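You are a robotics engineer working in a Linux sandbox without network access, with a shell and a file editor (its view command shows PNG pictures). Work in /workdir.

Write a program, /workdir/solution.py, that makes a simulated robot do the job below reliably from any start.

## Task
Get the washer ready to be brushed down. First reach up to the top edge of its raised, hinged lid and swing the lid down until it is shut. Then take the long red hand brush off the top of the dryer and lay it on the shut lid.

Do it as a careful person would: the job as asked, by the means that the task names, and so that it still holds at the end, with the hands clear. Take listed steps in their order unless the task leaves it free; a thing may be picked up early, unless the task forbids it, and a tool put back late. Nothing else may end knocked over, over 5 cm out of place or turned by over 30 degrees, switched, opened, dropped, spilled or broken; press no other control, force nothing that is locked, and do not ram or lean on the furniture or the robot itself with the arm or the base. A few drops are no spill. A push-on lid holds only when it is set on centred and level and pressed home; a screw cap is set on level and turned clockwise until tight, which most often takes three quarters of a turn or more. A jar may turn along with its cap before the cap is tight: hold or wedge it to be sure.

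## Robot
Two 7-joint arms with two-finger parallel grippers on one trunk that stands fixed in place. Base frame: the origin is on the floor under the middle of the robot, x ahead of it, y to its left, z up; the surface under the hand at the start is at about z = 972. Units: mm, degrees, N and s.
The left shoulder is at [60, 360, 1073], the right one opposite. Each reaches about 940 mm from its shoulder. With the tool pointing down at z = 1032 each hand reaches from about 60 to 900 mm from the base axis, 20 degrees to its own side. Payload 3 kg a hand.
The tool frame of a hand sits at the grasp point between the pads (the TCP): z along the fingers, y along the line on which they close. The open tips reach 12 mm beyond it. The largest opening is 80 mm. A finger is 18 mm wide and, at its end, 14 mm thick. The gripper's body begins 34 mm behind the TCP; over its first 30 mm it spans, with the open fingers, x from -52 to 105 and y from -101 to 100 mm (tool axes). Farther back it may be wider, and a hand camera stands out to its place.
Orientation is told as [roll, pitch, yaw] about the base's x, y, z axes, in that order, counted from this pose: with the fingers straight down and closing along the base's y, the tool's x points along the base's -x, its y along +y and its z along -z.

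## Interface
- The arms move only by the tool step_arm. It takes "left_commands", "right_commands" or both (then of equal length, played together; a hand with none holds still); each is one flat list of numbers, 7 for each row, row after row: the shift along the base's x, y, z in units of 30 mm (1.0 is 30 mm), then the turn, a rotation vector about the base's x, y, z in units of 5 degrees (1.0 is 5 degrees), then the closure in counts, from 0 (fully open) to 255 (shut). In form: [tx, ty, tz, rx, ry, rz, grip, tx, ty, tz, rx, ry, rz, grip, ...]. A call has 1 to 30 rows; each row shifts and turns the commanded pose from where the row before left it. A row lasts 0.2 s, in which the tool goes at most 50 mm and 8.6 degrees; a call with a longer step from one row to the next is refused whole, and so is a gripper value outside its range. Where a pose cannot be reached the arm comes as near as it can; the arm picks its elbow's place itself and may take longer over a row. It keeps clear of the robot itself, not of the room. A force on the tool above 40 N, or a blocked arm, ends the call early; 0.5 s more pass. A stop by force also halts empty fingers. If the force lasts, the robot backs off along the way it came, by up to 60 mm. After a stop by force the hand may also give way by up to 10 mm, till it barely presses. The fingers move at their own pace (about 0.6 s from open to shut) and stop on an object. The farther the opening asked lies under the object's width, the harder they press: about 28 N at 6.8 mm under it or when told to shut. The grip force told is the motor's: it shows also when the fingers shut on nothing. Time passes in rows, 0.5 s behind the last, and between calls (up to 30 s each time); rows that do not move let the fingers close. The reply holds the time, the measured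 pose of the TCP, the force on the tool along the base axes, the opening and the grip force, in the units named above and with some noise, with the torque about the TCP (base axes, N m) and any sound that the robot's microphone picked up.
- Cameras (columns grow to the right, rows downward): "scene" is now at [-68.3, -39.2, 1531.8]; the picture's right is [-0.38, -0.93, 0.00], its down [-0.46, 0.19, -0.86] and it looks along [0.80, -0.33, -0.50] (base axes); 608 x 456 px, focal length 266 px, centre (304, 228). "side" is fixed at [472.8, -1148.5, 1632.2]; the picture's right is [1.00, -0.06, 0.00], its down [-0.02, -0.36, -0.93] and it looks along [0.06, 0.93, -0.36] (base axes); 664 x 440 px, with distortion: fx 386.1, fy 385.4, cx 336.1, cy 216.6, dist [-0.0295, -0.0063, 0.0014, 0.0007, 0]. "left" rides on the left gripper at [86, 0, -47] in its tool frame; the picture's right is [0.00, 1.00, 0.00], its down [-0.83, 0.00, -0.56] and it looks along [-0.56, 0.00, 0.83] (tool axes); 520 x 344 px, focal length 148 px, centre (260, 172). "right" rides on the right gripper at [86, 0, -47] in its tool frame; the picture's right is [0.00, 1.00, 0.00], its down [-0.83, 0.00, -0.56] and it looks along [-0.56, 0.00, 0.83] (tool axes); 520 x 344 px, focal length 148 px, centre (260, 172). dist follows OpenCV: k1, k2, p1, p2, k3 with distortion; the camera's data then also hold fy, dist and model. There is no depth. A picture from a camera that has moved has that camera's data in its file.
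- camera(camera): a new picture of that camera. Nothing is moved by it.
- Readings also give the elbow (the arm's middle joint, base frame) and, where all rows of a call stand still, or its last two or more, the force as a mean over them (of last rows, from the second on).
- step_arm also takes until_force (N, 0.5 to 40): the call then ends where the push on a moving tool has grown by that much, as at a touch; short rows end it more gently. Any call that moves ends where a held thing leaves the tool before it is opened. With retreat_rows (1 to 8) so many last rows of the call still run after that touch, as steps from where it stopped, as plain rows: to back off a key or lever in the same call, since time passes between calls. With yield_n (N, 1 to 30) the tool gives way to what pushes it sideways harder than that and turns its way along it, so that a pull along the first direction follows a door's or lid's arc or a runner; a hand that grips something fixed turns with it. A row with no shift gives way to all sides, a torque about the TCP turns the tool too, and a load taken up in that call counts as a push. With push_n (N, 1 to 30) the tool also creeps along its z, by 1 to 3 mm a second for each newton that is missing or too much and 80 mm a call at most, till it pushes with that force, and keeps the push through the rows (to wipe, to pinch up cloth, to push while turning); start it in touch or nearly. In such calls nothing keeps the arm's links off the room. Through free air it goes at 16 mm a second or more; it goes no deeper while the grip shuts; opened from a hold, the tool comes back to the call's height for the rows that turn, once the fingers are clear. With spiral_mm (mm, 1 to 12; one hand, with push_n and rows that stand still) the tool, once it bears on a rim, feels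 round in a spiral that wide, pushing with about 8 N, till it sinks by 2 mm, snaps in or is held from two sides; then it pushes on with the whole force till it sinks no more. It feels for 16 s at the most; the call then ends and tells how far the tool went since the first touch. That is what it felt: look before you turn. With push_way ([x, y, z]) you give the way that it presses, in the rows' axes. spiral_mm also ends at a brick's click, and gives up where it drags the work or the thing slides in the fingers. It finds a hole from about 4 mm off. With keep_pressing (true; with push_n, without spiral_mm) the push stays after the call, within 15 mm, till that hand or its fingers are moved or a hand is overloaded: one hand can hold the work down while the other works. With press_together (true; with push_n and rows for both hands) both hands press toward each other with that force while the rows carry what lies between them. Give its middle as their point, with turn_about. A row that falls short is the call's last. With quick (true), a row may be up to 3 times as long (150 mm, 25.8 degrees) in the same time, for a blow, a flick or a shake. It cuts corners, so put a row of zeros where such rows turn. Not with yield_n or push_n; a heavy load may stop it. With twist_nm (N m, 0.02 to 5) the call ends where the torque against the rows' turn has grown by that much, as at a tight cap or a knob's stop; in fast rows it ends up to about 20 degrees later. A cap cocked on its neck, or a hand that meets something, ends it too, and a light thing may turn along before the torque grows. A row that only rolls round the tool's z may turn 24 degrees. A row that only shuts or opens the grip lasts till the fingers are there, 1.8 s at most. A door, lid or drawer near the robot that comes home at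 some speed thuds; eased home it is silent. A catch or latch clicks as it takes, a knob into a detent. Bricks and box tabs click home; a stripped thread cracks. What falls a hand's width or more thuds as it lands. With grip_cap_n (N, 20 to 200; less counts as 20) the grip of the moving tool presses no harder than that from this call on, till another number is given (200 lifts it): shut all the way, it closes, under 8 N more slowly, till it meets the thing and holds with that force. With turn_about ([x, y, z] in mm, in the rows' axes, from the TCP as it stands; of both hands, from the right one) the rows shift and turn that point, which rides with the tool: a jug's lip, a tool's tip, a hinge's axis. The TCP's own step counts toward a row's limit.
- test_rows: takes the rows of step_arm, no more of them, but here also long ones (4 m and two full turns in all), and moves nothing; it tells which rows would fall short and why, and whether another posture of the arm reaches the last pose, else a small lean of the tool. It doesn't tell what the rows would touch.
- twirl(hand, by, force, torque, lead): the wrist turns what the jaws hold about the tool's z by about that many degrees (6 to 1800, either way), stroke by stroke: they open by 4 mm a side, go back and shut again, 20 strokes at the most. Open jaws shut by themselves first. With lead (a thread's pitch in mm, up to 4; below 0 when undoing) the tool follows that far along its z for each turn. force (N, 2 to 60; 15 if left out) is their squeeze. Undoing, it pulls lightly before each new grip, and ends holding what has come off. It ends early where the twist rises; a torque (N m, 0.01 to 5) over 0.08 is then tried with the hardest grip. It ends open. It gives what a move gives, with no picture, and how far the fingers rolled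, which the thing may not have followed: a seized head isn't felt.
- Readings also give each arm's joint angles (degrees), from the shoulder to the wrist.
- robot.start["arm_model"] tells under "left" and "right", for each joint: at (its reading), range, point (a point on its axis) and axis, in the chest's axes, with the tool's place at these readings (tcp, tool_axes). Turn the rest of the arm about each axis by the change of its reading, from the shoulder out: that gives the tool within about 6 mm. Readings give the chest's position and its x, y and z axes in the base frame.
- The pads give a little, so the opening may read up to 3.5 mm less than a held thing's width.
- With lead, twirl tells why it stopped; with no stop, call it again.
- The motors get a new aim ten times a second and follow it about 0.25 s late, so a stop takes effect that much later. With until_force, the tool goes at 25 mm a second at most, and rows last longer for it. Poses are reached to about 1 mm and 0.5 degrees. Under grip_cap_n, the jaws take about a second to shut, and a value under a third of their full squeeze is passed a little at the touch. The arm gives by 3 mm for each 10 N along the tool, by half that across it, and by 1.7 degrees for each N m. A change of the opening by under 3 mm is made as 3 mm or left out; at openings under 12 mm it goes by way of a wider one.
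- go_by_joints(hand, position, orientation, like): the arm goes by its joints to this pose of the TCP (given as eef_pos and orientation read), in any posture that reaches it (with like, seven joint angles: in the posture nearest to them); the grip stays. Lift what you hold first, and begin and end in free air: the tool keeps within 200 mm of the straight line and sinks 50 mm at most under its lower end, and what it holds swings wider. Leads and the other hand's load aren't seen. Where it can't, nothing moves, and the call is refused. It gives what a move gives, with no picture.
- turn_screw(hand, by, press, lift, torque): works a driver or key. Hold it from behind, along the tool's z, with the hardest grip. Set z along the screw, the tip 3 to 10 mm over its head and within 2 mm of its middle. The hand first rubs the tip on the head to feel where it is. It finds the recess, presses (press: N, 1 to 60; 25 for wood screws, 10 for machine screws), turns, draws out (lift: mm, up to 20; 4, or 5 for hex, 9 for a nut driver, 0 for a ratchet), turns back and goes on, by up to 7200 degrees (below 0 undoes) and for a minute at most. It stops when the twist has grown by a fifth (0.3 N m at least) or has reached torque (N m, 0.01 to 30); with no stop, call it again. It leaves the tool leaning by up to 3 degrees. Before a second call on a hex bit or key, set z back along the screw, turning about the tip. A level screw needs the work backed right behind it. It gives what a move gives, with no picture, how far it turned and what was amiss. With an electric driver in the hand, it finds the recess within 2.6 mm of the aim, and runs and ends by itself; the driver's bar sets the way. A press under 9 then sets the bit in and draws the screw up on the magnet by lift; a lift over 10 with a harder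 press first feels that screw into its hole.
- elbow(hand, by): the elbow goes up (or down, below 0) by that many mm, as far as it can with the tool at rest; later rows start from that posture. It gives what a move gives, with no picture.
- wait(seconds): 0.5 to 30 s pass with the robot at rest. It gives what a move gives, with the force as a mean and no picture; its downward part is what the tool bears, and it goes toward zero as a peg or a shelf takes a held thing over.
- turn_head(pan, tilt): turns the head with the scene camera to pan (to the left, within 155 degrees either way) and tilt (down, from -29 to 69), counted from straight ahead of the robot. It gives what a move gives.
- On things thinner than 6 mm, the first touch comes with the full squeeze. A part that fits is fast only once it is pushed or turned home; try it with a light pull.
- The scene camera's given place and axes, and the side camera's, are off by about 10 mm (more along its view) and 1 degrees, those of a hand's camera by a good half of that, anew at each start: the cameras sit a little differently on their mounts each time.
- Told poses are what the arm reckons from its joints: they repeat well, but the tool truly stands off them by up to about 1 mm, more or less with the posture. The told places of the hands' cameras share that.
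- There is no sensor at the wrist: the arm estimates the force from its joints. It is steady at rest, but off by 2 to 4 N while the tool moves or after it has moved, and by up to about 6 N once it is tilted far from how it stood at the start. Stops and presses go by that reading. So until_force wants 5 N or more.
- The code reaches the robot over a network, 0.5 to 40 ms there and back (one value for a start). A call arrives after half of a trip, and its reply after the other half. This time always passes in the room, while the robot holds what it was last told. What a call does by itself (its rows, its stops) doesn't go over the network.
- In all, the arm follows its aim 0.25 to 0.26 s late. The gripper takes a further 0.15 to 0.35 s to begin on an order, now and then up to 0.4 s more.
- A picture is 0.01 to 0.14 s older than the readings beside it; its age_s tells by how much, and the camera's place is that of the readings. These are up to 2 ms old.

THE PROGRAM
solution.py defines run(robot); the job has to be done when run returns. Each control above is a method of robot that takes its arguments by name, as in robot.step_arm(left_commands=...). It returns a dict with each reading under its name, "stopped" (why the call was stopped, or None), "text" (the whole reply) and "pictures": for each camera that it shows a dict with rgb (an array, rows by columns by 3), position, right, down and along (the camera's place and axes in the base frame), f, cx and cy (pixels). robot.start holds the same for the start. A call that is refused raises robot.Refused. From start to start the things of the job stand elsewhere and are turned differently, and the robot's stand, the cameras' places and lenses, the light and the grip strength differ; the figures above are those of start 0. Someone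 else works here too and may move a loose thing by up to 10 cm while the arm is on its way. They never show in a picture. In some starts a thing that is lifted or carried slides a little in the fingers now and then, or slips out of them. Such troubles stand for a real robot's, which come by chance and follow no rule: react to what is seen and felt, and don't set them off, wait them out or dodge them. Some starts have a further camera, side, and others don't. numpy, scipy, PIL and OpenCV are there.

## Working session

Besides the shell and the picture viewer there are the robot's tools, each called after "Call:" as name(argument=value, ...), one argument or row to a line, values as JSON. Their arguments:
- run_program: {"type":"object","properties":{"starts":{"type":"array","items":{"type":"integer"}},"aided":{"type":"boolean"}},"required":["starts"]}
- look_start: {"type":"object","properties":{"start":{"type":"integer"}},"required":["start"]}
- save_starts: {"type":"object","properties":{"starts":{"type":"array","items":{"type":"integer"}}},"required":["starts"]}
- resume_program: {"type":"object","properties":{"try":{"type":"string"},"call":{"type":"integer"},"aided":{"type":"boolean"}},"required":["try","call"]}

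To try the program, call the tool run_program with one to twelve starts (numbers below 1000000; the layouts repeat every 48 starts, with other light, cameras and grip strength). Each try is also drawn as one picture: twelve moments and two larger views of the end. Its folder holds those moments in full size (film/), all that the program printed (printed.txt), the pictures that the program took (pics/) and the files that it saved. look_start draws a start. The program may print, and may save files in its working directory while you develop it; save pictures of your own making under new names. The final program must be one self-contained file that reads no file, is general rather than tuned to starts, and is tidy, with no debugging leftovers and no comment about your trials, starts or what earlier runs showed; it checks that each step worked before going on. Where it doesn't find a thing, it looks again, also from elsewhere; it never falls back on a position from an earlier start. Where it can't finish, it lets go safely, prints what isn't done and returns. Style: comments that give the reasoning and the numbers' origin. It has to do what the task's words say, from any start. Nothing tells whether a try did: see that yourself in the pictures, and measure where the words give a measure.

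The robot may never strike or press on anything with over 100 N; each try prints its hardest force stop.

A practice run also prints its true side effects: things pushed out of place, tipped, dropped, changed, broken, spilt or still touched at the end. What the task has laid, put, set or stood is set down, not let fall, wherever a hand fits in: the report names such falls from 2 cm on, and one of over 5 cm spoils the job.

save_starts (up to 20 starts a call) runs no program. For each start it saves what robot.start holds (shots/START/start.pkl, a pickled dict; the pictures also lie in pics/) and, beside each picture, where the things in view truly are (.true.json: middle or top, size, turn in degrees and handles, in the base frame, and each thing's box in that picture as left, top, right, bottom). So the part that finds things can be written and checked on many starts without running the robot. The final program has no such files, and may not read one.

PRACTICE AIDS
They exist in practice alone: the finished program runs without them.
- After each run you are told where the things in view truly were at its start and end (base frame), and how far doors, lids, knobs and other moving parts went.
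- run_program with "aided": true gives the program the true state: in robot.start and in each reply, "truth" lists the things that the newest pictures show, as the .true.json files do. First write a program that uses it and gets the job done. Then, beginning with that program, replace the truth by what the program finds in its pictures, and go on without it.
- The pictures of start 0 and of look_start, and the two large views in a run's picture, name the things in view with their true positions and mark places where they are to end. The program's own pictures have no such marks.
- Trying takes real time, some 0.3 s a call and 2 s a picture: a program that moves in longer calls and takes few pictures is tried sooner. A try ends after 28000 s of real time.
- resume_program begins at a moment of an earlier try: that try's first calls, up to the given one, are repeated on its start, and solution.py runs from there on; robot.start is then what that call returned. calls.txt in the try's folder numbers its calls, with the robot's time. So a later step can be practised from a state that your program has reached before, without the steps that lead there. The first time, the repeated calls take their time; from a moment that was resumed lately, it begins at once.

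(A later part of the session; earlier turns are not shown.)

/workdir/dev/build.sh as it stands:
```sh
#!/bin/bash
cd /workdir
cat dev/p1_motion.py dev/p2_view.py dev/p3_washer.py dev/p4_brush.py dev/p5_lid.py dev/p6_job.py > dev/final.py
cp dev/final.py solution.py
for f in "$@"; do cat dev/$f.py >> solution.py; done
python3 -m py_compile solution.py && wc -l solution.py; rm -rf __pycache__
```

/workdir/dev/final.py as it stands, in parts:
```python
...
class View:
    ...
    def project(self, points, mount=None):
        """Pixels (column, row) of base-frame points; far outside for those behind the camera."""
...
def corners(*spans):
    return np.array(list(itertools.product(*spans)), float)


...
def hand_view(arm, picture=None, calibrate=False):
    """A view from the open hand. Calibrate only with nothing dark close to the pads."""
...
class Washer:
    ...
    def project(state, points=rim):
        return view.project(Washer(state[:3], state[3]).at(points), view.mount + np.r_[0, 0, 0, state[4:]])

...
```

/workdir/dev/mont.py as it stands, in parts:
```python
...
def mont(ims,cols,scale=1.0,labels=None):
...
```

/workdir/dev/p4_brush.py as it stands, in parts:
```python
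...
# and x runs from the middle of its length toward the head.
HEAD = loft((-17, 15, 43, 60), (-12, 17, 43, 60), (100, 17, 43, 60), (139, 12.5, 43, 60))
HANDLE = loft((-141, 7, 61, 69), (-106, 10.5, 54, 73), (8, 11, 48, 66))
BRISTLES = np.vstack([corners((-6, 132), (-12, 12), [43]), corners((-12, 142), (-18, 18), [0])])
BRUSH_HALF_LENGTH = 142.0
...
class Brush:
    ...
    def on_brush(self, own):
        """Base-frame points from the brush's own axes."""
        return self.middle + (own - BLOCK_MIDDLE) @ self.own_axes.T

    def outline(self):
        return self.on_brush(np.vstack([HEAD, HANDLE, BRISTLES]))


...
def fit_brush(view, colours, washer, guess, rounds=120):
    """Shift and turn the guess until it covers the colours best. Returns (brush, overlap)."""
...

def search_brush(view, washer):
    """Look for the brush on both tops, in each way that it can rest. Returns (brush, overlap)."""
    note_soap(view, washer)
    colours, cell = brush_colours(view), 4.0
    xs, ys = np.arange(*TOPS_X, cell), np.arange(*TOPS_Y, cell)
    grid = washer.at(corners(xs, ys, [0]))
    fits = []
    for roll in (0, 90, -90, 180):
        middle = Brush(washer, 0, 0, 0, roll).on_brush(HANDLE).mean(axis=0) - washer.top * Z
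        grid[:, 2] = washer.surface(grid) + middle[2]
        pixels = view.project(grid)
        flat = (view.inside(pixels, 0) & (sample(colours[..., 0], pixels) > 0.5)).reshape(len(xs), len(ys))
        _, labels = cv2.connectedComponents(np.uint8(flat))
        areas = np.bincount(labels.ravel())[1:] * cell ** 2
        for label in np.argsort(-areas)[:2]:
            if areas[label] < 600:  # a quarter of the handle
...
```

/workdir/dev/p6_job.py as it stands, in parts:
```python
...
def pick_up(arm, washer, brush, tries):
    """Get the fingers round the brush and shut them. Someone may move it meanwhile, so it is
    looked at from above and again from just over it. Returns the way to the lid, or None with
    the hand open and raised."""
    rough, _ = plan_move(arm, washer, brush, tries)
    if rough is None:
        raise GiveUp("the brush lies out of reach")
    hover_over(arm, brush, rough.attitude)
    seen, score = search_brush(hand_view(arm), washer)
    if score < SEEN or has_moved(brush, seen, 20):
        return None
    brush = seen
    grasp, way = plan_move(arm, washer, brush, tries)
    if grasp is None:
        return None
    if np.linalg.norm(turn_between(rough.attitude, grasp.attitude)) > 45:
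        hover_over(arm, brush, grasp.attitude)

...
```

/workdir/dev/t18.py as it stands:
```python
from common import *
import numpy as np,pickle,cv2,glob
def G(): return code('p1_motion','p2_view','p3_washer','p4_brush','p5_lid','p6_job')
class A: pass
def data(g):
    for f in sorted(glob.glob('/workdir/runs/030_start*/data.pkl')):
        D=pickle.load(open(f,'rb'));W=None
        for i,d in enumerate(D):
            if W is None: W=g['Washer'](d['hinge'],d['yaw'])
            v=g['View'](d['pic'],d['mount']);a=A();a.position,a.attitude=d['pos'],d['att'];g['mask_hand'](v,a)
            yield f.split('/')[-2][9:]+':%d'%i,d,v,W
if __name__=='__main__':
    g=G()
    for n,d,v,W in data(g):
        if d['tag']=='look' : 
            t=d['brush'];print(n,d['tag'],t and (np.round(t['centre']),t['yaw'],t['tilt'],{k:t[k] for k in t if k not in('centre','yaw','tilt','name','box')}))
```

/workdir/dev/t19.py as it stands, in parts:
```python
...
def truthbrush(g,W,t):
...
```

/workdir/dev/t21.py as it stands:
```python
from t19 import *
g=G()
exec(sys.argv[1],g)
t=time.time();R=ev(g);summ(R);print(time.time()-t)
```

Call:
run_program(
  starts=[24,27,30,5,12],
  aided=true,
)

```text
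start 24: the program ran to its end; ended at 304 s after 201 calls; force stops 0; side effects: none; picture: runs/033_start24/film.png
truly, at the start (base frame, mm): washer lid middle [796.0, 49.0, 1189.0], turned to 92.0 degrees (shut 0.0, open 104.0); hand brush middle [438.0, -439.0, 1011.0], turned -119.0 degrees; washer start button middle [862.0, -190.0, 1056.0], slid to -0.0 (shut 0.0, open 5.0); dryer heat dial middle [904.0, -456.0, 1058.0], turned to 0.0 degrees (shut 0.0, open 120.0); laundry soap bar middle [519.0, -650.0, 987.0], turned -90.0 degrees
truly, at the end (base frame, mm): washer lid middle [583.0, 49.0, 985.0], turned to -0.0 degrees (shut 0.0, open 104.0); hand brush middle [588.0, 57.0, 1022.0], turned -100.0 degrees; washer cycle dial middle [858.0, 55.0, 1058.0], turned to -0.0 degrees (shut 0.0, open 250.0); washer temperature dial middle [858.0, 190.0, 1058.0], turned to 0.0 degrees (shut 0.0, open 120.0); washer start button middle [862.0, -190.0, 1056.0], slid to -0.0 (shut 0.0, open 5.0); washer load size dial middle [858.0, 295.0, 1058.0], turned to 60.0 degrees (shut 0.0, open 120.0)
truly, parts that move: washer lid turns from 0 (shut) to 104 (open) degrees: 92 at the start, -0 to 92 on the way, -0 at the end; washer start button slides from 0 (shut) to 5 (open) mm: -0 at the start, -0 to -0 on the way, -0 at the end; dryer heat dial turns from 0 (shut) to 120 (open) degrees: 0 at the start, 0 to 0 on the way, 0 at the end; dryer timer dial turns from 0 (shut) to 180 (open) degrees: -0 at the start, -0 to -0 on the way, -0 at the end; dryer wrinkle care dial turns from 0 (shut) to 60 (open) degrees: 0 at the start, 0 to 0 on the way, 0 at the end; dryer door turns from 0 (shut) to 115 (open) degrees: 0 at the start, 0 to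 0 on the way, 0 at the end; washer cycle dial turns from 0 (shut) to 250 (open) degrees: -0 at the start, -0 to -0 on the way, -0 at the end; washer temperature dial turns from 0 (shut) to 120 (open) degrees: 0 at the start, 0 to 0 on the way, 0 at the end

start 27: the program ran to its end; ended at 613 s after 405 calls; force stops 0; side effects: none; picture: runs/033_start27/film.png
truly, at the start (base frame, mm): washer lid middle [896.0, 249.0, 1189.0], turned to 92.0 degrees (shut 0.0, open 104.0); hand brush middle [583.0, -246.0, 1011.0], turned -174.0 degrees; laundry soap bar middle [650.0, -403.0, 987.0], turned -90.0 degrees
truly, at the end (base frame, mm): washer lid middle [683.0, 249.0, 985.0], turned to -0.0 degrees (shut 0.0, open 104.0); hand brush middle [692.0, -393.0, 1041.0], turned -124.0 degrees; laundry soap bar middle [650.0, -402.0, 987.0], turned -90.0 degrees
truly, parts that move: washer lid turns from 0 (shut) to 104 (open) degrees: 92 at the start, -0 to 92 on the way, -0 at the end; washer load size dial turns from 0 (shut) to 120 (open) degrees: 60 at the start, 60 to 60 on the way, 60 at the end; dryer wrinkle care dial turns from 0 (shut) to 60 (open) degrees: 0 at the start, 0 to 0 on the way, 0 at the end; dryer timer dial turns from 0 (shut) to 180 (open) degrees: -0 at the start, -0 to -0 on the way, -0 at the end; dryer heat dial turns from 0 (shut) to 120 (open) degrees: 0 at the start, 0 to 0 on the way, 0 at the end; dryer start button slides from 0 (shut) to 5 (open) mm: -0 at the start, -0 to -0 on the way, -0 at the end; dryer door turns from 0 (shut) to 115 (open) degrees: 0 at the start, 0 to 0 on the way, 0 at the end
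FAILED 0 GiveUp('the brush did not come to lie on the lid')
FAILED 1 TypeError("'NoneType' object is not subscriptable")
FAILED 2 TypeError("'NoneType' object is not subscriptable")
FAILED 3 TypeError("'NoneType' object is not subscriptable")

start 30: the program ran to its end; ended at 586 s after 290 calls; force stops 0; side effects: none; picture: runs/033_start30/film.png
truly, at the start (base frame, mm): washer lid middle [796.0, 49.0, 1189.0], turned to 92.0 degrees (shut 0.0, open 104.0); hand brush middle [469.0, -601.0, 1011.0], turned 44.0 degrees; washer start button middle [862.0, -190.0, 1056.0], slid to -0.0 (shut 0.0, open 5.0); dryer heat dial middle [904.0, -456.0, 1058.0], turned to 0.0 degrees (shut 0.0, open 120.0); laundry soap bar middle [638.0, -650.0, 987.0], turned -90.0 degrees
truly, at the end (base frame, mm): washer lid middle [583.0, 49.0, 985.0], turned to -0.0 degrees (shut 0.0, open 104.0); hand brush middle [651.0, -679.0, 1029.0], turned -28.0 degrees; laundry soap bar middle [633.0, -649.0, 987.0], turned -87.0 degrees
truly, parts that move: washer lid turns from 0 (shut) to 104 (open) degrees: 92 at the start, -0 to 92 on the way, -0 at the end; washer start button slides from 0 (shut) to 5 (open) mm: -0 at the start, -0 to -0 on the way, -0 at the end; dryer heat dial turns from 0 (shut) to 120 (open) degrees: 0 at the start, 0 to 0 on the way, 0 at the end; dryer wrinkle care dial turns from 0 (shut) to 60 (open) degrees: 0 at the start, 0 to 0 on the way, 0 at the end; dryer timer dial turns from 0 (shut) to 180 (open) degrees: -0 at the start, -0 to -0 on the way, -0 at the end; dryer door turns from 0 (shut) to 115 (open) degrees: 0 at the start, 0 to 0 on the way, 0 at the end; dryer start button slides from 0 (shut)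 to 5 (open) mm: -0 at the start, -0 to -0 on the way, -0 at the end; cold supply valve turns from 0 (shut) to 270 (open) degrees: 270 at the start, 270 to 270 on the way, 270 at the end
FAILED 2 GiveUp('the brush did not come to lie on the lid')
FAILED 3 TypeError("'NoneType' object is not subscriptable")

start 5: the program ran to its end; ended at 370 s after 250 calls; force stops 0; side effects: none; picture: runs/033_start5/film.png
truly, at the start (base frame, mm): washer lid middle [796.0, -1.0, 1189.0], turned to 92.0 degrees (shut 0.0, open 104.0); hand brush middle [670.0, -689.0, 1011.0], turned 48.0 degrees; washer start button middle [862.0, -240.0, 1056.0], slid to -0.0 (shut 0.0, open 5.0); dryer heat dial middle [904.0, -506.0, 1058.0], turned to 0.0 degrees (shut 0.0, open 120.0)
truly, at the end (base frame, mm): washer lid middle [583.0, -1.0, 985.0], turned to -0.0 degrees (shut 0.0, open 104.0); hand brush middle [590.0, 3.0, 1022.0], turned 91.0 degrees; washer cycle dial middle [858.0, 5.0, 1058.0], turned to 0.0 degrees (shut 0.0, open 250.0); washer temperature dial middle [858.0, 140.0, 1058.0], turned to 0.0 degrees (shut 0.0, open 120.0); washer load size dial middle [858.0, 245.0, 1058.0], turned to 60.0 degrees (shut 0.0, open 120.0); washer start button middle [862.0, -240.0, 1056.0], slid to -0.0 (shut 0.0, open 5.0)
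truly, parts that move: washer lid turns from 0 (shut) to 104 (open) degrees: 92 at the start, -0 to 92 on the way, -0 at the end; washer start button slides from 0 (shut) to 5 (open) mm: -0 at the start, -0 to -0 on the way, -0 at the end; dryer heat dial turns from 0 (shut) to 120 (open) degrees: 0 at the start, 0 to 0 on the way, 0 at the end; dryer timer dial turns from 0 (shut) to 180 (open) degrees: -0 at the start, -0 to -0 on the way, -0 at the end; dryer wrinkle care dial turns from 0 (shut) to 60 (open) degrees: 0 at the start, 0 to 0 on the way, 0 at the end; dryer start button slides from 0 (shut) to 5 (open) mm: -0 at the start, -0 to -0 on the way, -0 at the end; dryer door turns from 0 (shut) to 115 (open) degrees: 0 at the start, 0 to 0 on the way, 0 at the end; washer cycle dial turns from 0 (shut) to 250 (open) degrees: 0 at the start, 0 to 0 on the way, 0 at the end

start 12: the program ran to its end; ended at 169 s after 109 calls; force stops 0; side effects: none; picture: runs/033_start12/film.png
truly, at the start (base frame, mm): washer lid middle [896.0, 249.0, 1189.0], turned to 92.0 degrees (shut 0.0, open 104.0); hand brush middle [761.0, -241.0, 1011.0], turned -92.0 degrees; laundry soap bar middle [650.0, -382.0, 987.0], turned -90.0 degrees
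truly, at the end (base frame, mm): washer lid middle [683.0, 249.0, 985.0], turned to -0.0 degrees (shut 0.0, open 104.0); hand brush middle [676.0, 252.0, 1010.0], turned -94.0 degrees; laundry soap bar middle [650.0, -382.0, 987.0], turned -90.0 degrees
truly, parts that move: washer lid turns from 0 (shut) to 104 (open) degrees: 92 at the start, -0 to 92.1 on the way, -0 at the end; washer load size dial turns from 0 (shut) to 120 (open) degrees: 60 at the start, 60 to 60 on the way, 60 at the end; dryer heat dial turns from 0 (shut) to 120 (open) degrees: 0 at the start, 0 to 0 on the way, 0 at the end; dryer wrinkle care dial turns from 0 (shut) to 60 (open) degrees: 0 at the start, 0 to 0 on the way, 0 at the end; washer start button slides from 0 (shut) to 5 (open) mm: -0 at the start, -0 to -0 on the way, -0 at the end; dryer timer dial turns from 0 (shut) to 180 (open) degrees: -0 at the start, -0 to -0 on the way, -0 at the end; dryer start button slides from 0 (shut) to 5 (open) mm: -0 at the start, -0 to -0 on the way, -0 at the end; dryer door turns from 0 (shut) to 115 (open) degrees: 0 at the start, 0 to 0 on the way, 0 at the end
FAILED 1 GiveUp('the brush lies out of reach')
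FAILED 2 GiveUp('the brush lies out of reach')
FAILED 3 GiveUp('the brush lies out of reach')
```

```bash
cd /workdir; python3 dev/rep.py 033 | cut -c1-420
```

```text
start5 ang(92.00, 0.46) swing:T err4 <44.8 click> press_lid:T 
  pre [([-116, -690, 38], 48.0, 0), ([-272, -702, 14], -90.0, 0)] S657,-678,49:.83 S668,-688,48:.91 F666,-691,48:.91 
  dropped [([-108, -714, 17], 31.0, 90), ([-272, -702, 14], -90.0, 0)] S674,-721,30r-90:.89 S678,-719,30r-90:.88 F679,-720,30r-90:.84 !!95.1 the held thing left the tool; the carry:F S575,-68,85r-90:.87 S575,-69,85r-90:.87 F576,-68,85r-90:.85 !!112.3 the held thing left the tool; the carry:F S568,-67,88r-90:.85 S568,-67,88r-90:.87 F570,-67,88r-90:.85 carry:T S582,2,91r-90:.85 
  laid [([-212, 3, 37], 92.0, 90)] 
  pre [([-212, 3, 37], 92.0, 90), ([-272, -702, 14], -90.0, 0)] S583,8,91r-90:.81 S582,4,91r-90:.88 F584,5,91r-90:.83 
  dropped [([-187, -710, 17], 79.0, 90), ([-272, -702, 14], -90.0, 0)] S603,-710,78r-90:.83 S603,-710,78r-90:.84 F602,-713,78r-90:.85 carry:T S586,-1,77r-90:.89 
  laid [([-207, 2, 37], 78.0, 90)] 
  pre [([-207, 2, 37], 78.0, 90), ([-272, -702, 14], -90.0, 0)] S588,5,77r-90:.80 S587,2,77r-90:.87 F588,2,78r-90:.84 !!207.7 the held thing left the tool; the 
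  dropped [([-226, 6, 37], 75.0, 90), ([-272, -702, 14], -90.0, 0)] S338,249,-171r90:.68 S567,9,75r-90:.89 S567,9,75r-90:.88 S569,5,75r-90:.86 F571,8,75r-90:.83 !!236.7 the held thing left the tool; the carry:F S563,7,78r-90:.88 S563,7,78r-90:.88 F564,6,78r-90:.82 !!250.9 the held thing left the tool; the !!251.5 the held thing left the tool; the carry:F S549,9,78r-90:.88 S548,8,78r-90:.87 F551,12,78r-90:.82 carry:T 
  laid [([-211, 3, 37], 82.0, 90), ([-272, -702, 14], -90.0, 0)] 
  pre [([-211, 3, 37], 82.0, 90), ([-272, -702, 14], -90.0, 0)] S583,7,81r-90:.80 S582,4,81r-90:.87 F584,4,81r-90:.85 
  dropped [([-248, -837, 29], 151.0, 177), ([-272, -702, 14], -90.0, 0)] S537,-837,151r180:.88 S537,-837,151r180:.91 F541,-839,151r180:.91 carry:F S582,-9,91r180:.90 S583,-5,90r180:.88 F584,-9,91r180:.92 carry:F S584,-2,90r180:.90 S584,2,91r180:.88 F584,-2,92r180:.91 carry:T S588,-1,91r180:.92 
  laid [([-199, 1, 49], 91.0, 177)]
start12 ang(92.60, 0.36) swing:T err4 <43.3 click> press_lid:T 
  pre [([-130, -495, 38], -92.0, 0), ([-242, -635, 14], -90.0, 0)] S760,-238,-93:.83 S761,-245,-93:.92 F761,-246,-92:.93 
  dropped [([-278, -705, 40], -146.0, 76), ([-242, -635, 14], -90.0, 0)] S621,-457,-145r90:.88 S624,-455,-145r90:.91 F616,-462,-146r90:.83 carry:F S608,170,-88r90:.89 S610,170,-87r90:.92 F610,175,-87r90:.91 !!119.8 the held thing left the tool; the carry:F S644,213,-90r90:.91 S644,212,-90r90:.91 F644,217,-89r90:.90 carry:T S685,252,-93r90:.91 
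  laid [([-212, -2, 37], -94.0, 90), ([-242, -635, 14], -90.0, 0)] 
  pre [([-212, -2, 37], -94.0, 90), ([-242, -635, 14], -90.0, 0)] S685,253,-94r90:.82 
  FAILED GiveUp('the brush lies out of reach') 
  pre [([-212, -2, 37], -94.0, 90), ([-242, -635, 14], -90.0, 0)] S684,253,-93r90:.83 
  FAILED GiveUp('the brush lies out of reach') 
  pre [([-212, -2, 37], -94.0, 90), ([-242, -635, 14], -90.0, 0)] S684,254,-94r90:.82 
  FAILED GiveUp('the brush lies out of reach')
start24 ang(91.80, 0.38) swing:T err3 <42.8 click> press_lid:T 
  pre [([-359, -488, 37], -119.0, 0), ([-281, -700, 13], -90.0, 0)] S434,-440,-119:.89 S437,-442,-119:.92 F436,-441,-119:.92 
  dropped [([-299, -623, 24], -154.0, 116), ([-280, -700, 13], -90.0, 0)] S499,-580,-156r90:.82 S498,-580,-156r90:.85 F502,-577,-155r90:.90 carry:T S586,50,-99r90:.88 
  laid [([-211, 2, 36], -99.0, 90)] 
  pre [([-211, 2, 36], -99.0, 90), ([-280, -700, 13], -90.0, 0)] S581,42,-99r90:.75 S586,51,-99r90:.86 F585,52,-99r90:.85 
  dropped [([-217, -698, 34], -19.0, 87), ([-280, -700, 13], -90.0, 0)] S587,-640,-19r90:.86 S586,-640,-19r90:.85 F586,-641,-19r90:.79 carry:T S586,47,-83r90:.86 
  laid [([-211, -2, 36], -83.0, 90)] 
  pre [([-211, -2, 36], -83.0, 90), ([-280, -700, 13], -90.0, 0)] S581,42,-82r90:.76 S586,50,-83r90:.85 F586,45,-83r90:.83 
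  dropped [([-332, -777, 28], -45.0, 177), ([-280, -700, 13], -90.0, 0)] S476,-734,-45r180:.78 S471,-729,-45r180:.68 F483,-740,-46r180:.42 S473,-731,-45r180:.67 S471,-729,-45r180:.69 F480,-739,-45r180:.43 S472,-730,-45r180:.67 S471,-729,-45r180:.68 carry:T S588,49,-90r180:.70 
  laid [([-203, 2, 48], -90.0, 177)] 
  pre [([-203, 2, 48], -90.0, 177), ([-280, -700, 13], -90.0, 0)] S581,47,-89r180:.68 S587,41,-90r180:.71 F587,36,-91r180:.45 S588,48,-90r180:.71 S588,41,-91r180:.72 F587,36,-91r180:.43 S588,46,-90r180:.71 S588,44,-90r180:.71 
  dropped [([-324, -757, 54], -145.0, 166), ([-280, -700, 13], -90.0, 0)] S472,-711,-145r180:.77 S413,-751,33r180:.54 S470,-712,-146r180:.84 S470,-711,-145r180:.85 F468,-713,-145r180:.59 carry:T S588,52,-100r180:.72 
  laid [([-202, 6, 48], -100.0, 177)]
start27 ang(92.40, 0.41) swing:T err4 <44.3 click> press_lid:T 
  pre [([-300, -498, 39], -174.0, 0), ([-232, -655, 15], -90.0, 0)] S583,-246,-175:.89 S581,-246,-174:.93 F580,-246,-174:.92 
  dropped [([-196, -646, 69], -122.0, 0), ([-232, -655, 15], -90.0, 0)] S686,-398,-122:.77 S683,-399,-122:.77 F683,-397,-122:.68 S685,-397,-122:.76 S684,-399,-122:.78 F684,-398,-122:.68 S684,-396,-122:.75 S683,-399,-122:.77 S687,-392,-122:.72 S682,-399,-122:.77 S688,-392,-122:.72 S683,-399,-122:.78 S683,-399,-122:.77 S683,-398,-122:.77 S684,-399,-122:.77 S683,-398,-122:.77 S691,-388,-122:.70 S682,-401,-122:.78 S691,-
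  FAILED GiveUp('the brush did not come to lie on the lid') 
  pre [([-194, -646, 69], -123.0, 0), ([-232, -655, 15], -90.0, 0)] S719,-436,-125:.80 S678,-400,-122:.60 S679,-396,-120:.63 S686,-398,-123:.77 F685,-397,-122:.69 S687,-396,-123:.76 S685,-398,-123:.77 S690,-391,-123:.73 S685,-399,-123:.78 S690,-391,-122:.72 S685,-398,-123:.78 S686,-398,-123:.77 S686,-398,-123:.77 S686,-398,-123:.77 S686,-398,-123:.78 S693,-387,-122:.69 S686,-399,-123:.78 
  FAILED TypeError("'NoneType' object is not subscriptable") 
  pre [([-193, -645, 69], -123.0, 0), ([-232, -654, 15], -90.0, 0)] S722,-435,-126:.79 S685,-390,-121:.62 S684,-391,-121:.62 S686,-398,-123:.78 F686,-395,-122:.68 S688,-394,-123:.75 S687,-397,-123:.78 S691,-391,-122:.73 S686,-398,-123:.78 S691,-391,-123:.73 S686,-398,-123:.78 S687,-398,-123:.78 S687,-397,-123:.77 S686,-398,-123:.78 S688,-398,-123:.77 S694,-386,-122:.68 S686,-399,-123:.78 
  FAILED TypeError("'NoneType' object is not subscriptable") 
  pre [([-192, -645, 69], -124.0, 0), ([-232, -654, 15], -90.0, 0)] S724,-434,-126:.80 S686,-393,-124:.65 S685,-394,-123:.64 S688,-399,-124:.78 F687,-396,-122:.68 S688,-394,-123:.75 S688,-398,-124:.78 S692,-391,-123:.73 S687,-398,-123:.78 S692,-391,-123:.72 S687,-399,-124:.78 S688,-398,-124:.78 S688,-398,-124:.77 S688,-398,-124:.78 S688,-398,-124:.78 S696,-386,-123:.70 S687,-399,-124:.78 
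  FAILED TypeError("'NoneType' object is not subscriptable")
start30 ang(92.40, 0.41) swing:T err4 <44.5 click> press_lid:T 
  pre [([-315, -654, 39], 44.0, 0), ([-146, -702, 15], -90.0, 0)] S470,-603,45:.90 S470,-602,44:.89 F467,-603,44:.91 
  dropped [([-59, -681, 18], -39.0, 90), ([-146, -702, 15], -90.0, 0)] S718,-632,-39r-90:.92 S723,-634,-39r-90:.88 F729,-640,-39r-90:.85 carry:T S592,47,-80r-90:.86 
  laid [([-190, -3, 38], -80.0, 90)] 
  pre [([-190, -3, 38], -80.0, 90), ([-151, -701, 15], -87.0, 0)] S589,45,-80r-90:.61 S593,48,-80r-90:.84 F593,41,-80r-90:.84 
  dropped [([-107, -798, 30], -154.0, 177), ([-151, -701, 15], -87.0, 0)] S670,-750,-154r180:.83 S673,-748,-154r180:.72 F665,-752,-154r180:.45 S672,-749,-154r180:.72 S673,-749,-154r180:.73 F663,-753,-154r180:.43 S673,-748,-154r180:.73 S672,-749,-154r180:.74 carry:T S586,53,-94r180:.66 
  laid [([-203, 6, 50], -94.0, 177)] 
  pre [([-203, 6, 50], -94.0, 177), ([-151, -701, 15], -87.0, 0)] S582,55,-94r180:.58 S585,47,-94r180:.70 F585,44,-94r180:.40 S586,54,-94r180:.68 S585,50,-94r180:.70 F585,44,-94r180:.44 S586,54,-94r180:.66 S585,50,-94r180:.70 
  dropped [([-132, -731, 57], -28.0, 166), ([-151, -701, 15], -87.0, 0)] S638,-690,-21r-90:.50 S649,-681,-30r180:.83 S589,-645,-28r180:.50 S590,-644,-28r180:.48 S649,-681,-30r180:.82 S590,-644,-28r180:.48 S589,-644,-28r180:.49 S649,-681,-30r180:.83 S589,-644,-28r180:.51 S590,-644,-28r180:.50 S650,-681,-29r180:.82 S589,-644,-28r180:.49 S590,-644,-28r180:.49 S650,-680,-30r180:.82 S639,-694,-18r-90:.52 S590,-644,-28r180
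  FAILED GiveUp('the brush did not come to lie on the lid') 
  pre [([-132, -731, 57], -28.0, 166), ([-151, -701, 15], -87.0, 0)] S650,-681,-30r180:.82 S590,-644,-28r180:.47 S590,-645,-28r180:.47 S649,-681,-30r180:.83 S590,-643,-28r180:.48 S644,-695,-18r-90:.47 S648,-680,-30r180:.82 S590,-644,-28r180:.48 S589,-645,-28r180:.49 S648,-680,-30r180:.83 S590,-644,-28r180:.50 S589,-644,-28r180:.50 S649,-680,-29r180:.82 S638,-692,-18r-90:.51 S639,-693,-18r-90:.51 S649,-680,-29r180:.82
  FAILED TypeError("'NoneType' object is not subscriptable")
```

```bash
cd /workdir/dev; cat > t24.py <<'EOF'
from t19 import *
g=G();ims=[];names=[]
want=sys.argv[1:]
for n,d,v,W in data(g):
    if not any(w.split(':')[0]==n.split(':')[0] for w in want): continue
    if d['tag']!='close': g['note_soap'](v,W)
    if n not in want: continue
    b=truthbrush(g,W,d['brush']);C=g['brush_colours'](v);sc=g['overlap'](v,C,b)
    print(n,b.tilt,b.on_brush(np.array([0,0,39.])),d['brush']['centre'],d['brush']['tilt'])
    im=np.ascontiguousarray(d['pic']['rgb'][:,:,::-1]);c=np.uint8(255*np.dstack([0*C[...,0],C[...,1],C[...,0]]))
    P=v.project(b.outline());x=int(np.clip(P[:,0].mean(),80,440))
    im,c=(cv2.resize(i[:270,x-70:x+70],None,fx=3,fy=3) for i in (im,c))
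    for part,col in((g['BRISTLES'],(255,255,0)),(g['HEAD'],(255,255,255)),(g['HANDLE'],(255,255,255))):
        cv2.polylines(c,[cv2.convexHull(np.int32(3*(v.project(b.on_brush(part))-[x-70,0])+1))],True,col,1)
    ims+=[im,c];names+=[n,'%.2f'%sc]
cv2.imwrite('/workdir/dev/m1.png',mont(ims,6,0.65,names))
EOF
python3 t24.py 24:8 24:9 24:19 24:29 1:22 24:12
```

```text
1:22 3.5 [ 526.          -58.         1023.70976401] [526.0, -58.0, 1022.0] 177
24:8 4.5 [ 509.         -162.         1021.87708405] [509.0, -162.0, 1022.0] 174
24:9 4.5 [ 509.         -162.         1021.87708405] [509.0, -162.0, 1022.0] 174
24:12 3.5 [ 563.         -135.         1023.18779142] [563.0, -135.0, 1022.0] 177
24:19 3.5 [ 563.         -135.         1023.18779142] [563.0, -135.0, 1022.0] 177
24:29 3.5 [ 527.         -734.         1003.18779142] [527.0, -734.0, 1024.0] 167
```

View /workdir/dev/m1.png

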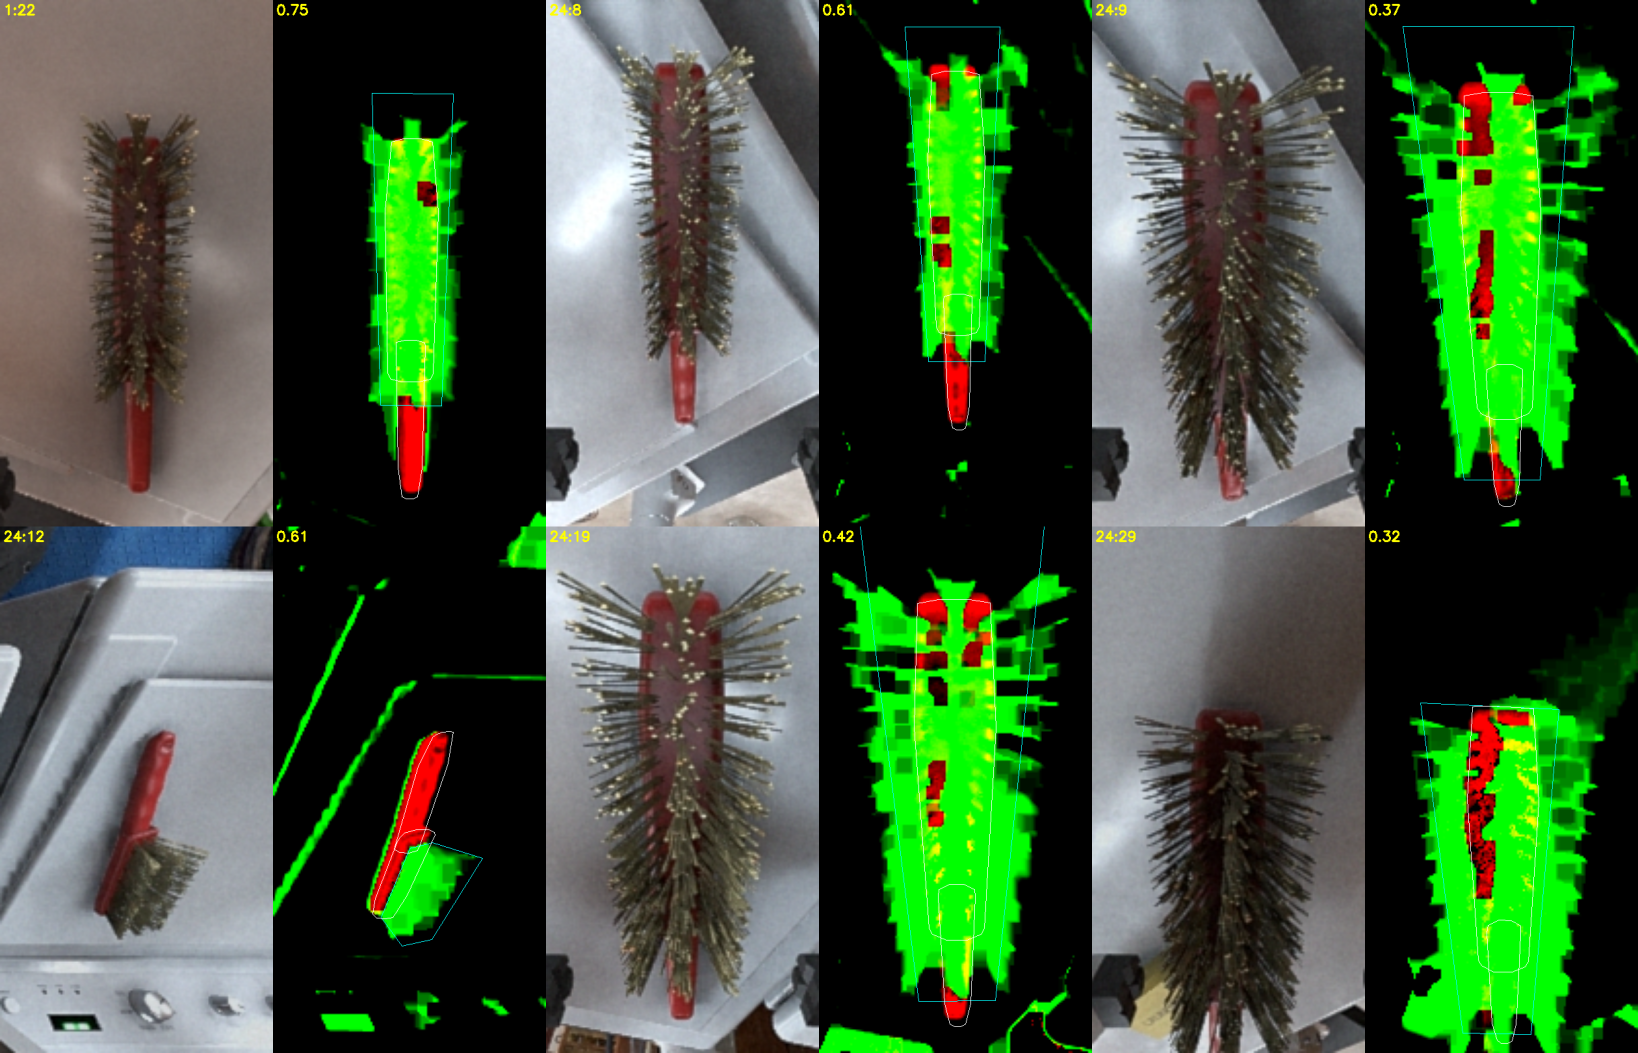

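```bash
cd /workdir/dev; (python3 t21.py "BRISTLES = np.vstack([corners((-6, 130), (-12, 12), [43]), corners((-11, 132), (-20, 20), [0])])" > /tmp/a.txt &  python3 t21.py "BRISTLES = np.vstack([corners((-6, 130), (-12, 12), [43]), corners((-11, 132), (-20, 20), [0])]);HEAD = loft((-17, 15, 43, 60), (-12, 17, 43, 60), (100, 17, 43, 60), (141, 13.5, 43, 60))" > /tmp/b.txt; wait); cat /tmp/a.txt /tmp/b.txt
```

```text
look 0 n 16 ok 15 score min/10/med [0.82 0.83 0.85] err mean [ 1.1 -0.3  1.2  0.2] rms [2.7 2.1 1.4 0.6] max [5. 5. 2. 1.]
look 90 n 26 ok 26 score min/10/med [0.68 0.73 0.8 ] err mean [ 2.3  0.6 -0.2  0.2] rms [12.   3.1  6.1  0.7] max [58.  7. 30.  1.]
look 180 n 16 ok 16 score min/10/med [0.71 0.74 0.81] err mean [-1.  -2.2 -1.7 -0.3] rms [7.9 4.9 7.5 2.1] max [27. 14. 21.  5.]
hover 90 n 42 ok 42 score min/10/med [0.84 0.85 0.89] err mean [ 0.6  0.2 -0.4  0. ] rms [1.8 1.6 6.8 0.4] max [ 5.  4. 30.  1.]
hover 180 n 26 ok 26 score min/10/med [0.47 0.72 0.83] err mean [-2.6  0.9  0.1 -0. ] rms [13.1  2.1  4.3  0.9] max [65.  7. 20.  3.]
close 90 n 85 ok 85 score min/10/med [0.59 0.79 0.88] err mean [-0.1  0.1 -1.1  0.1] rms [4.  2.4 8.2 1. ] max [16. 16. 30.  6.]
close 180 n 33 ok 33 score min/10/med [0.59 0.61 0.85] err mean [-1.9  0.8 -0.5 -0.1] rms [6.9 1.6 5.3 1.2] max [26.  4. 21.  5.]
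   ('1:2', 'look', -90, np.int64(1)) 0.75 (array([-4., -7.,  2.]), -1, -90)
   ('1:29', 'close', 180, np.int64(1)) 0.85 (array([-26.,   2.,  -4.]), 1, 180)
   ('1:31', 'hover', 180, np.int64(2)) 0.72 (array([ -2.,   7., -20.]), 3, 180)
   ('22:2', 'look', -90, np.int64(1)) 0.86 (array([ 2., 11.,  1.]), 0, -90)
   ('24:9', 'close', 180, np.int64(2)) 0.59 (array([ 5.,  2., -1.]), 0, 180)
   ('24:23', 'look', 180, np.int64(2)) 0.8 (array([ 27., -14., -21.]), 2, 180)
   ('26:30', 'hover', -90, np.int64(1)) 0.8 (array([30., -2.,  6.]), 3, -90)
   ('30:27', 'look', 90, np.int64(2)) 0.81 (array([ 58.,   7., -30.]), 1, 90)
   ('30:30', 'close', 90, np.int64(1)) 0.81 (array([  1., -16., -30.]), 1, 90)
   ('30:31', 'hover', 90, np.int64(1)) 0.9 (array([ 11.,  -8., -30.]), 0, 90)
   ('30:32', 'close', 90, np.int64(1)) 0.59 (array([ 16.,  -1., -30.]), 6, 90)
   ('30:35', 'close', 90, np.int64(2)) 0.71 (array([-13., -11., -30.]), -4, 90)
   ('31:1', 'look', 0, np.int64(2)) 0.7 (array([ 42.,  14., -19.]), -3, -90)
   ('31:23', 'look', 180, np.int64(2)) 0.86 (array([-5.,  7.,  2.]), -1, 180)
   ('31:28', 'hover', 180, np.int64(2)) 0.47 (array([-65.,   0.,  -4.]), 1, 180)
147.1487011909485
look 0 n 16 ok 15 score min/10/med [0.82 0.83 0.85] err mean [-0.1 -0.3  1.2  0.2] rms [2.5 2.1 1.4 0.6] max [5. 5. 2. 1.]
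look 90 n 26 ok 25 score min/10/med [0.69 0.72 0.8 ] err mean [ 2.1  0.6 -0.   0.5] rms [12.7  3.2  6.3  1.7] max [59.  8. 30.  8.]
look 180 n 16 ok 16 score min/10/med [0.7  0.74 0.81] err mean [-1.2 -2.1 -1.7 -0.5] rms [7.2 4.8 7.5 2.1] max [25. 14. 21.  5.]
hover 90 n 42 ok 42 score min/10/med [0.84 0.85 0.89] err mean [-0.6  0.2 -0.4  0. ] rms [1.4 1.6 6.8 0.4] max [ 4.  4. 30.  1.]
hover 180 n 26 ok 26 score min/10/med [0.48 0.72 0.84] err mean [-3.3  0.9  0.1 -0. ] rms [13.   2.2  4.3  0.9] max [65.  8. 20.  4.]
close 90 n 85 ok 85 score min/10/med [0.59 0.79 0.88] err mean [-0.6  0.1 -1.1  0.1] rms [4.1 2.3 8.2 1. ] max [16. 16. 30.  6.]
close 180 n 33 ok 33 score min/10/med [0.6  0.61 0.85] err mean [-1.7  0.8  0.1 -0.2] rms [6.9 1.6 3.9 1.2] max [26.  4. 20.  5.]
   ('1:29', 'close', 180, np.int64(1)) 0.85 (array([-26.,   2.,  -4.]), 1, 180)
   ('1:31', 'hover', 180, np.int64(2)) 0.73 (array([ -1.,   8., -20.]), 4, 180)
   ('22:2', 'look', -90, np.int64(1)) 0.86 (array([ 2., 11.,  1.]), 0, -90)
   ('24:2', 'look', 180, np.int64(1)) 0.85 (array([ 4., -7., -1.]), 0, 180)
   ('24:9', 'close', 180, np.int64(2)) 0.6 (array([ 5.,  2., -1.]), 0, 180)
   ('24:12', 'look', 180, np.int64(2)) 0.79 (array([-5., -7.,  1.]), 0, 180)
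   ('24:23', 'look', 180, np.int64(2)) 0.8 (array([ 25., -14., -21.]), 2, 180)
   ('26:30', 'hover', -90, np.int64(1)) 0.8 (array([30., -2.,  6.]), 3, -90)
   ('3:26', 'look', -90, np.int64(2)) 0.78 (array([ 7., 16., 18.]), -6, 180)
   ('30:26', 'look', 90, np.int64(2)) 0.72 (array([16., -2.,  5.]), 8, 90)
   ('30:27', 'look', 90, np.int64(2)) 0.81 (array([ 59.,   8., -30.]), 1, 90)
   ('30:30', 'close', 90, np.int64(1)) 0.81 (array([  1., -16., -30.]), 1, 90)
   ('30:31', 'hover', 90, np.int64(1)) 0.9 (array([ 11.,  -8., -30.]), 0, 90)
   ('30:32', 'close', 90, np.int64(1)) 0.59 (array([ 16.,  -1., -30.]), 6, 90)
   ('30:35', 'close', 90, np.int64(2)) 0.72 (array([-15.,  -9., -30.]), -5, 90)
   ('31:1', 'look', 0, np.int64(2)) 0.7 (array([ 42.,  14., -19.]), -3, -90)
   ('31:23', 'look', 180, np.int64(2)) 0.86 (array([-5.,  7.,  2.]), -1, 180)
   ('31:28', 'hover', 180, np.int64(2)) 0.48 (array([-65.,   0.,  -4.]), 1, 180)
147.3204526901245
```

```bash
cd /workdir/dev; python3 - <<'EOF'
def sub(f,*pairs):
    s=open(f).read()
    for a,b in pairs:
        assert s.count(a)==1,(f,a,s.count(a))
        s=s.replace(a,b)
    open(f,'w').write(s)
sub('p4_brush.py',
("(139, 12.5, 43, 60))","(141, 13.5, 43, 60))"),
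("corners((-6, 132), (-12, 12), [43]), corners((-12, 142), (-18, 18), [0])","corners((-6, 130), (-12, 12), [43]), corners((-11, 132), (-20, 20), [0])"),
('''def search_brush(view, washer):
    """Look for the brush on both tops, in each way that it can rest. Returns (brush, overlap)."""
''','''def search_brush(view, washer, last=None):
    """Look for the brush on both tops, in each way that it can rest, and where it was last seen.
    Returns (brush, overlap)."""
'''),
("""    fits = []
    for roll""","""    fits = [] if last is None else [fit_brush(view, colours, washer, last, rounds=25)]
    for roll"""))
sub('p6_job.py',("seen, score = search_brush(hand_view(arm), washer)\n","seen, score = search_brush(hand_view(arm), washer, brush)\n"))
EOF
cd ..; dev/build.sh dbg y
```

```text
1104 solution.py
```

Call:
run_program(
  starts=[2,24,26,30],
  aided=true,
)

```text
start 2: the program ran to its end; ended at 231 s after 144 calls; force stops 0; side effects: none; picture: runs/034_start2/film.png
truly, at the start (base frame, mm): washer lid middle [796.0, 49.0, 1189.0], turned to 92.0 degrees (shut 0.0, open 104.0); hand brush middle [506.0, -493.0, 1011.0], turned 173.0 degrees; washer load size dial middle [858.0, 295.0, 1058.0], turned to 60.0 degrees (shut 0.0, open 120.0); dryer heat dial middle [904.0, -456.0, 1058.0], turned to 0.0 degrees (shut 0.0, open 120.0); laundry soap bar middle [610.0, -650.0, 987.0], turned -90.0 degrees
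truly, at the end (base frame, mm): washer lid middle [583.0, 49.0, 985.0], turned to -0.0 degrees (shut 0.0, open 104.0); hand brush middle [602.0, 55.0, 1010.0], turned -76.0 degrees; washer cycle dial middle [858.0, 55.0, 1058.0], turned to 0.0 degrees (shut 0.0, open 250.0); washer temperature dial middle [858.0, 190.0, 1058.0], turned to 0.0 degrees (shut 0.0, open 120.0); washer load size dial middle [858.0, 295.0, 1058.0], turned to 60.0 degrees (shut 0.0, open 120.0)
truly, parts that move: washer lid turns from 0 (shut) to 104 (open) degrees: 92 at the start, 0 to 92 on the way, -0 at the end; washer load size dial turns from 0 (shut) to 120 (open) degrees: 60 at the start, 60 to 60 on the way, 60 at the end; dryer heat dial turns from 0 (shut) to 120 (open) degrees: 0 at the start, 0 to 0 on the way, 0 at the end; dryer wrinkle care dial turns from 0 (shut) to 60 (open) degrees: 0 at the start, 0 to 0 on the way, 0 at the end; washer start button slides from 0 (shut) to 5 (open) mm: -0 at the start, -0 to -0 on the way, -0 at the end; washer cycle dial turns from 0 (shut) to 250 (open) degrees: 0 at the start, 0 to 0 on the way, 0 at the end; washer temperature dial turns from 0 (shut) to 120 (open) degrees: 0 at the start, 0 to 0 on the way, 0 at the end

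start 24: the program ran to its end; ended at 227 s after 144 calls; force stops 0; side effects: none; picture: runs/034_start24/film.png
truly, at the start (base frame, mm): washer lid middle [796.0, 49.0, 1189.0], turned to 92.0 degrees (shut 0.0, open 104.0); hand brush middle [438.0, -439.0, 1011.0], turned -119.0 degrees; washer start button middle [862.0, -190.0, 1056.0], slid to -0.0 (shut 0.0, open 5.0); dryer heat dial middle [904.0, -456.0, 1058.0], turned to 0.0 degrees (shut 0.0, open 120.0); laundry soap bar middle [519.0, -650.0, 987.0], turned -90.0 degrees
truly, at the end (base frame, mm): washer lid middle [583.0, 49.0, 985.0], turned to -0.0 degrees (shut 0.0, open 104.0); hand brush middle [596.0, 42.0, 1010.0], turned -129.0 degrees; washer cycle dial middle [858.0, 55.0, 1058.0], turned to -0.0 degrees (shut 0.0, open 250.0); washer temperature dial middle [858.0, 190.0, 1058.0], turned to 0.0 degrees (shut 0.0, open 120.0); washer load size dial middle [858.0, 295.0, 1058.0], turned to 60.0 degrees (shut 0.0, open 120.0); washer start button middle [862.0, -190.0, 1056.0], slid to -0.0 (shut 0.0, open 5.0)
truly, parts that move: washer lid turns from 0 (shut) to 104 (open) degrees: 92 at the start, -0 to 92 on the way, -0 at the end; washer start button slides from 0 (shut) to 5 (open) mm: -0 at the start, -0 to -0 on the way, -0 at the end; dryer heat dial turns from 0 (shut) to 120 (open) degrees: 0 at the start, 0 to 0 on the way, 0 at the end; dryer wrinkle care dial turns from 0 (shut) to 60 (open) degrees: 0 at the start, 0 to 0 on the way, 0 at the end; washer cycle dial turns from 0 (shut) to 250 (open) degrees: -0 at the start, -0 to -0 on the way, -0 at the end; washer temperature dial turns from 0 (shut) to 120 (open) degrees: 0 at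 the start, 0 to 0 on the way, 0 at the end; washer load size dial turns from 0 (shut) to 120 (open) degrees: 60 at the start, 60 to 60 on the way, 60 at the end

start 26: the program ran to its end; ended at 240 s after 144 calls; force stops 0; side effects: none; picture: runs/034_start26/film.png
truly, at the start (base frame, mm): washer lid middle [846.0, 49.0, 1189.0], turned to 92.0 degrees (shut 0.0, open 104.0); hand brush middle [531.0, -458.0, 1011.0], turned -133.0 degrees; washer load size dial middle [908.0, 295.0, 1058.0], turned to 60.0 degrees (shut 0.0, open 120.0); washer temperature dial middle [908.0, 190.0, 1058.0], turned to 0.0 degrees (shut 0.0, open 120.0)
truly, at the end (base frame, mm): washer lid middle [633.0, 49.0, 985.0], turned to -0.0 degrees (shut 0.0, open 104.0); hand brush middle [650.0, 44.0, 1010.0], turned -79.0 degrees; washer cycle dial middle [908.0, 55.0, 1058.0], turned to 0.0 degrees (shut 0.0, open 250.0); washer temperature dial middle [908.0, 190.0, 1058.0], turned to 0.0 degrees (shut 0.0, open 120.0); washer load size dial middle [908.0, 295.0, 1058.0], turned to 60.0 degrees (shut 0.0, open 120.0)
truly, parts that move: washer lid turns from 0 (shut) to 104 (open) degrees: 92 at the start, -0 to 92 on the way, -0 at the end; washer load size dial turns from 0 (shut) to 120 (open) degrees: 60 at the start, 60 to 60 on the way, 60 at the end; washer temperature dial turns from 0 (shut) to 120 (open) degrees: 0 at the start, 0 to 0 on the way, 0 at the end; dryer heat dial turns from 0 (shut) to 120 (open) degrees: 0 at the start, 0 to 0 on the way, 0 at the end; dryer wrinkle care dial turns from 0 (shut) to 60 (open) degrees: 0 at the start, 0 to 0 on the way, 0 at the end; washer cycle dial turns from 0 (shut)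 to 250 (open) degrees: 0 at the start, 0 to 0 on the way, 0 at the end; washer start button slides from 0 (shut) to 5 (open) mm: -0 at the start, -0 to -0 on the way, -0 at the end

start 30: the program ran to its end; ended at 254 s after 160 calls; force stops 0; side effects: none; picture: runs/034_start30/film.png
truly, at the start (base frame, mm): washer lid middle [796.0, 49.0, 1189.0], turned to 92.0 degrees (shut 0.0, open 104.0); hand brush middle [469.0, -601.0, 1011.0], turned 44.0 degrees; washer start button middle [862.0, -190.0, 1056.0], slid to -0.0 (shut 0.0, open 5.0); dryer heat dial middle [904.0, -456.0, 1058.0], turned to 0.0 degrees (shut 0.0, open 120.0); laundry soap bar middle [638.0, -650.0, 987.0], turned -90.0 degrees
truly, at the end (base frame, mm): washer lid middle [583.0, 49.0, 985.0], turned to -0.0 degrees (shut 0.0, open 104.0); hand brush middle [596.0, 48.0, 1010.0], turned 60.0 degrees; laundry soap bar middle [638.0, -650.0, 987.0], turned -90.0 degrees
truly, parts that move: washer lid turns from 0 (shut) to 104 (open) degrees: 92 at the start, -0 to 92 on the way, -0 at the end; washer start button slides from 0 (shut) to 5 (open) mm: -0 at the start, -0 to -0 on the way, -0 at the end; dryer heat dial turns from 0 (shut) to 120 (open) degrees: 0 at the start, 0 to 0 on the way, 0 at the end; dryer wrinkle care dial turns from 0 (shut) to 60 (open) degrees: 0 at the start, 0 to 0 on the way, 0 at the end; dryer timer dial turns from 0 (shut) to 180 (open) degrees: -0 at the start, -0 to -0 on the way, -0 at the end; dryer door turns from 0 (shut) to 115 (open) degrees: 0 at the start, 0 to 0 on the way, 0 at the end; washer cycle dial turns from 0 (shut) to 250 (open) degrees: 0 at the start, 0 to 0 on the way, 0 at the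 end; washer temperature dial turns from 0 (shut) to 120 (open) degrees: 0 at the start, 0 to 0 on the way, 0 at the end
```

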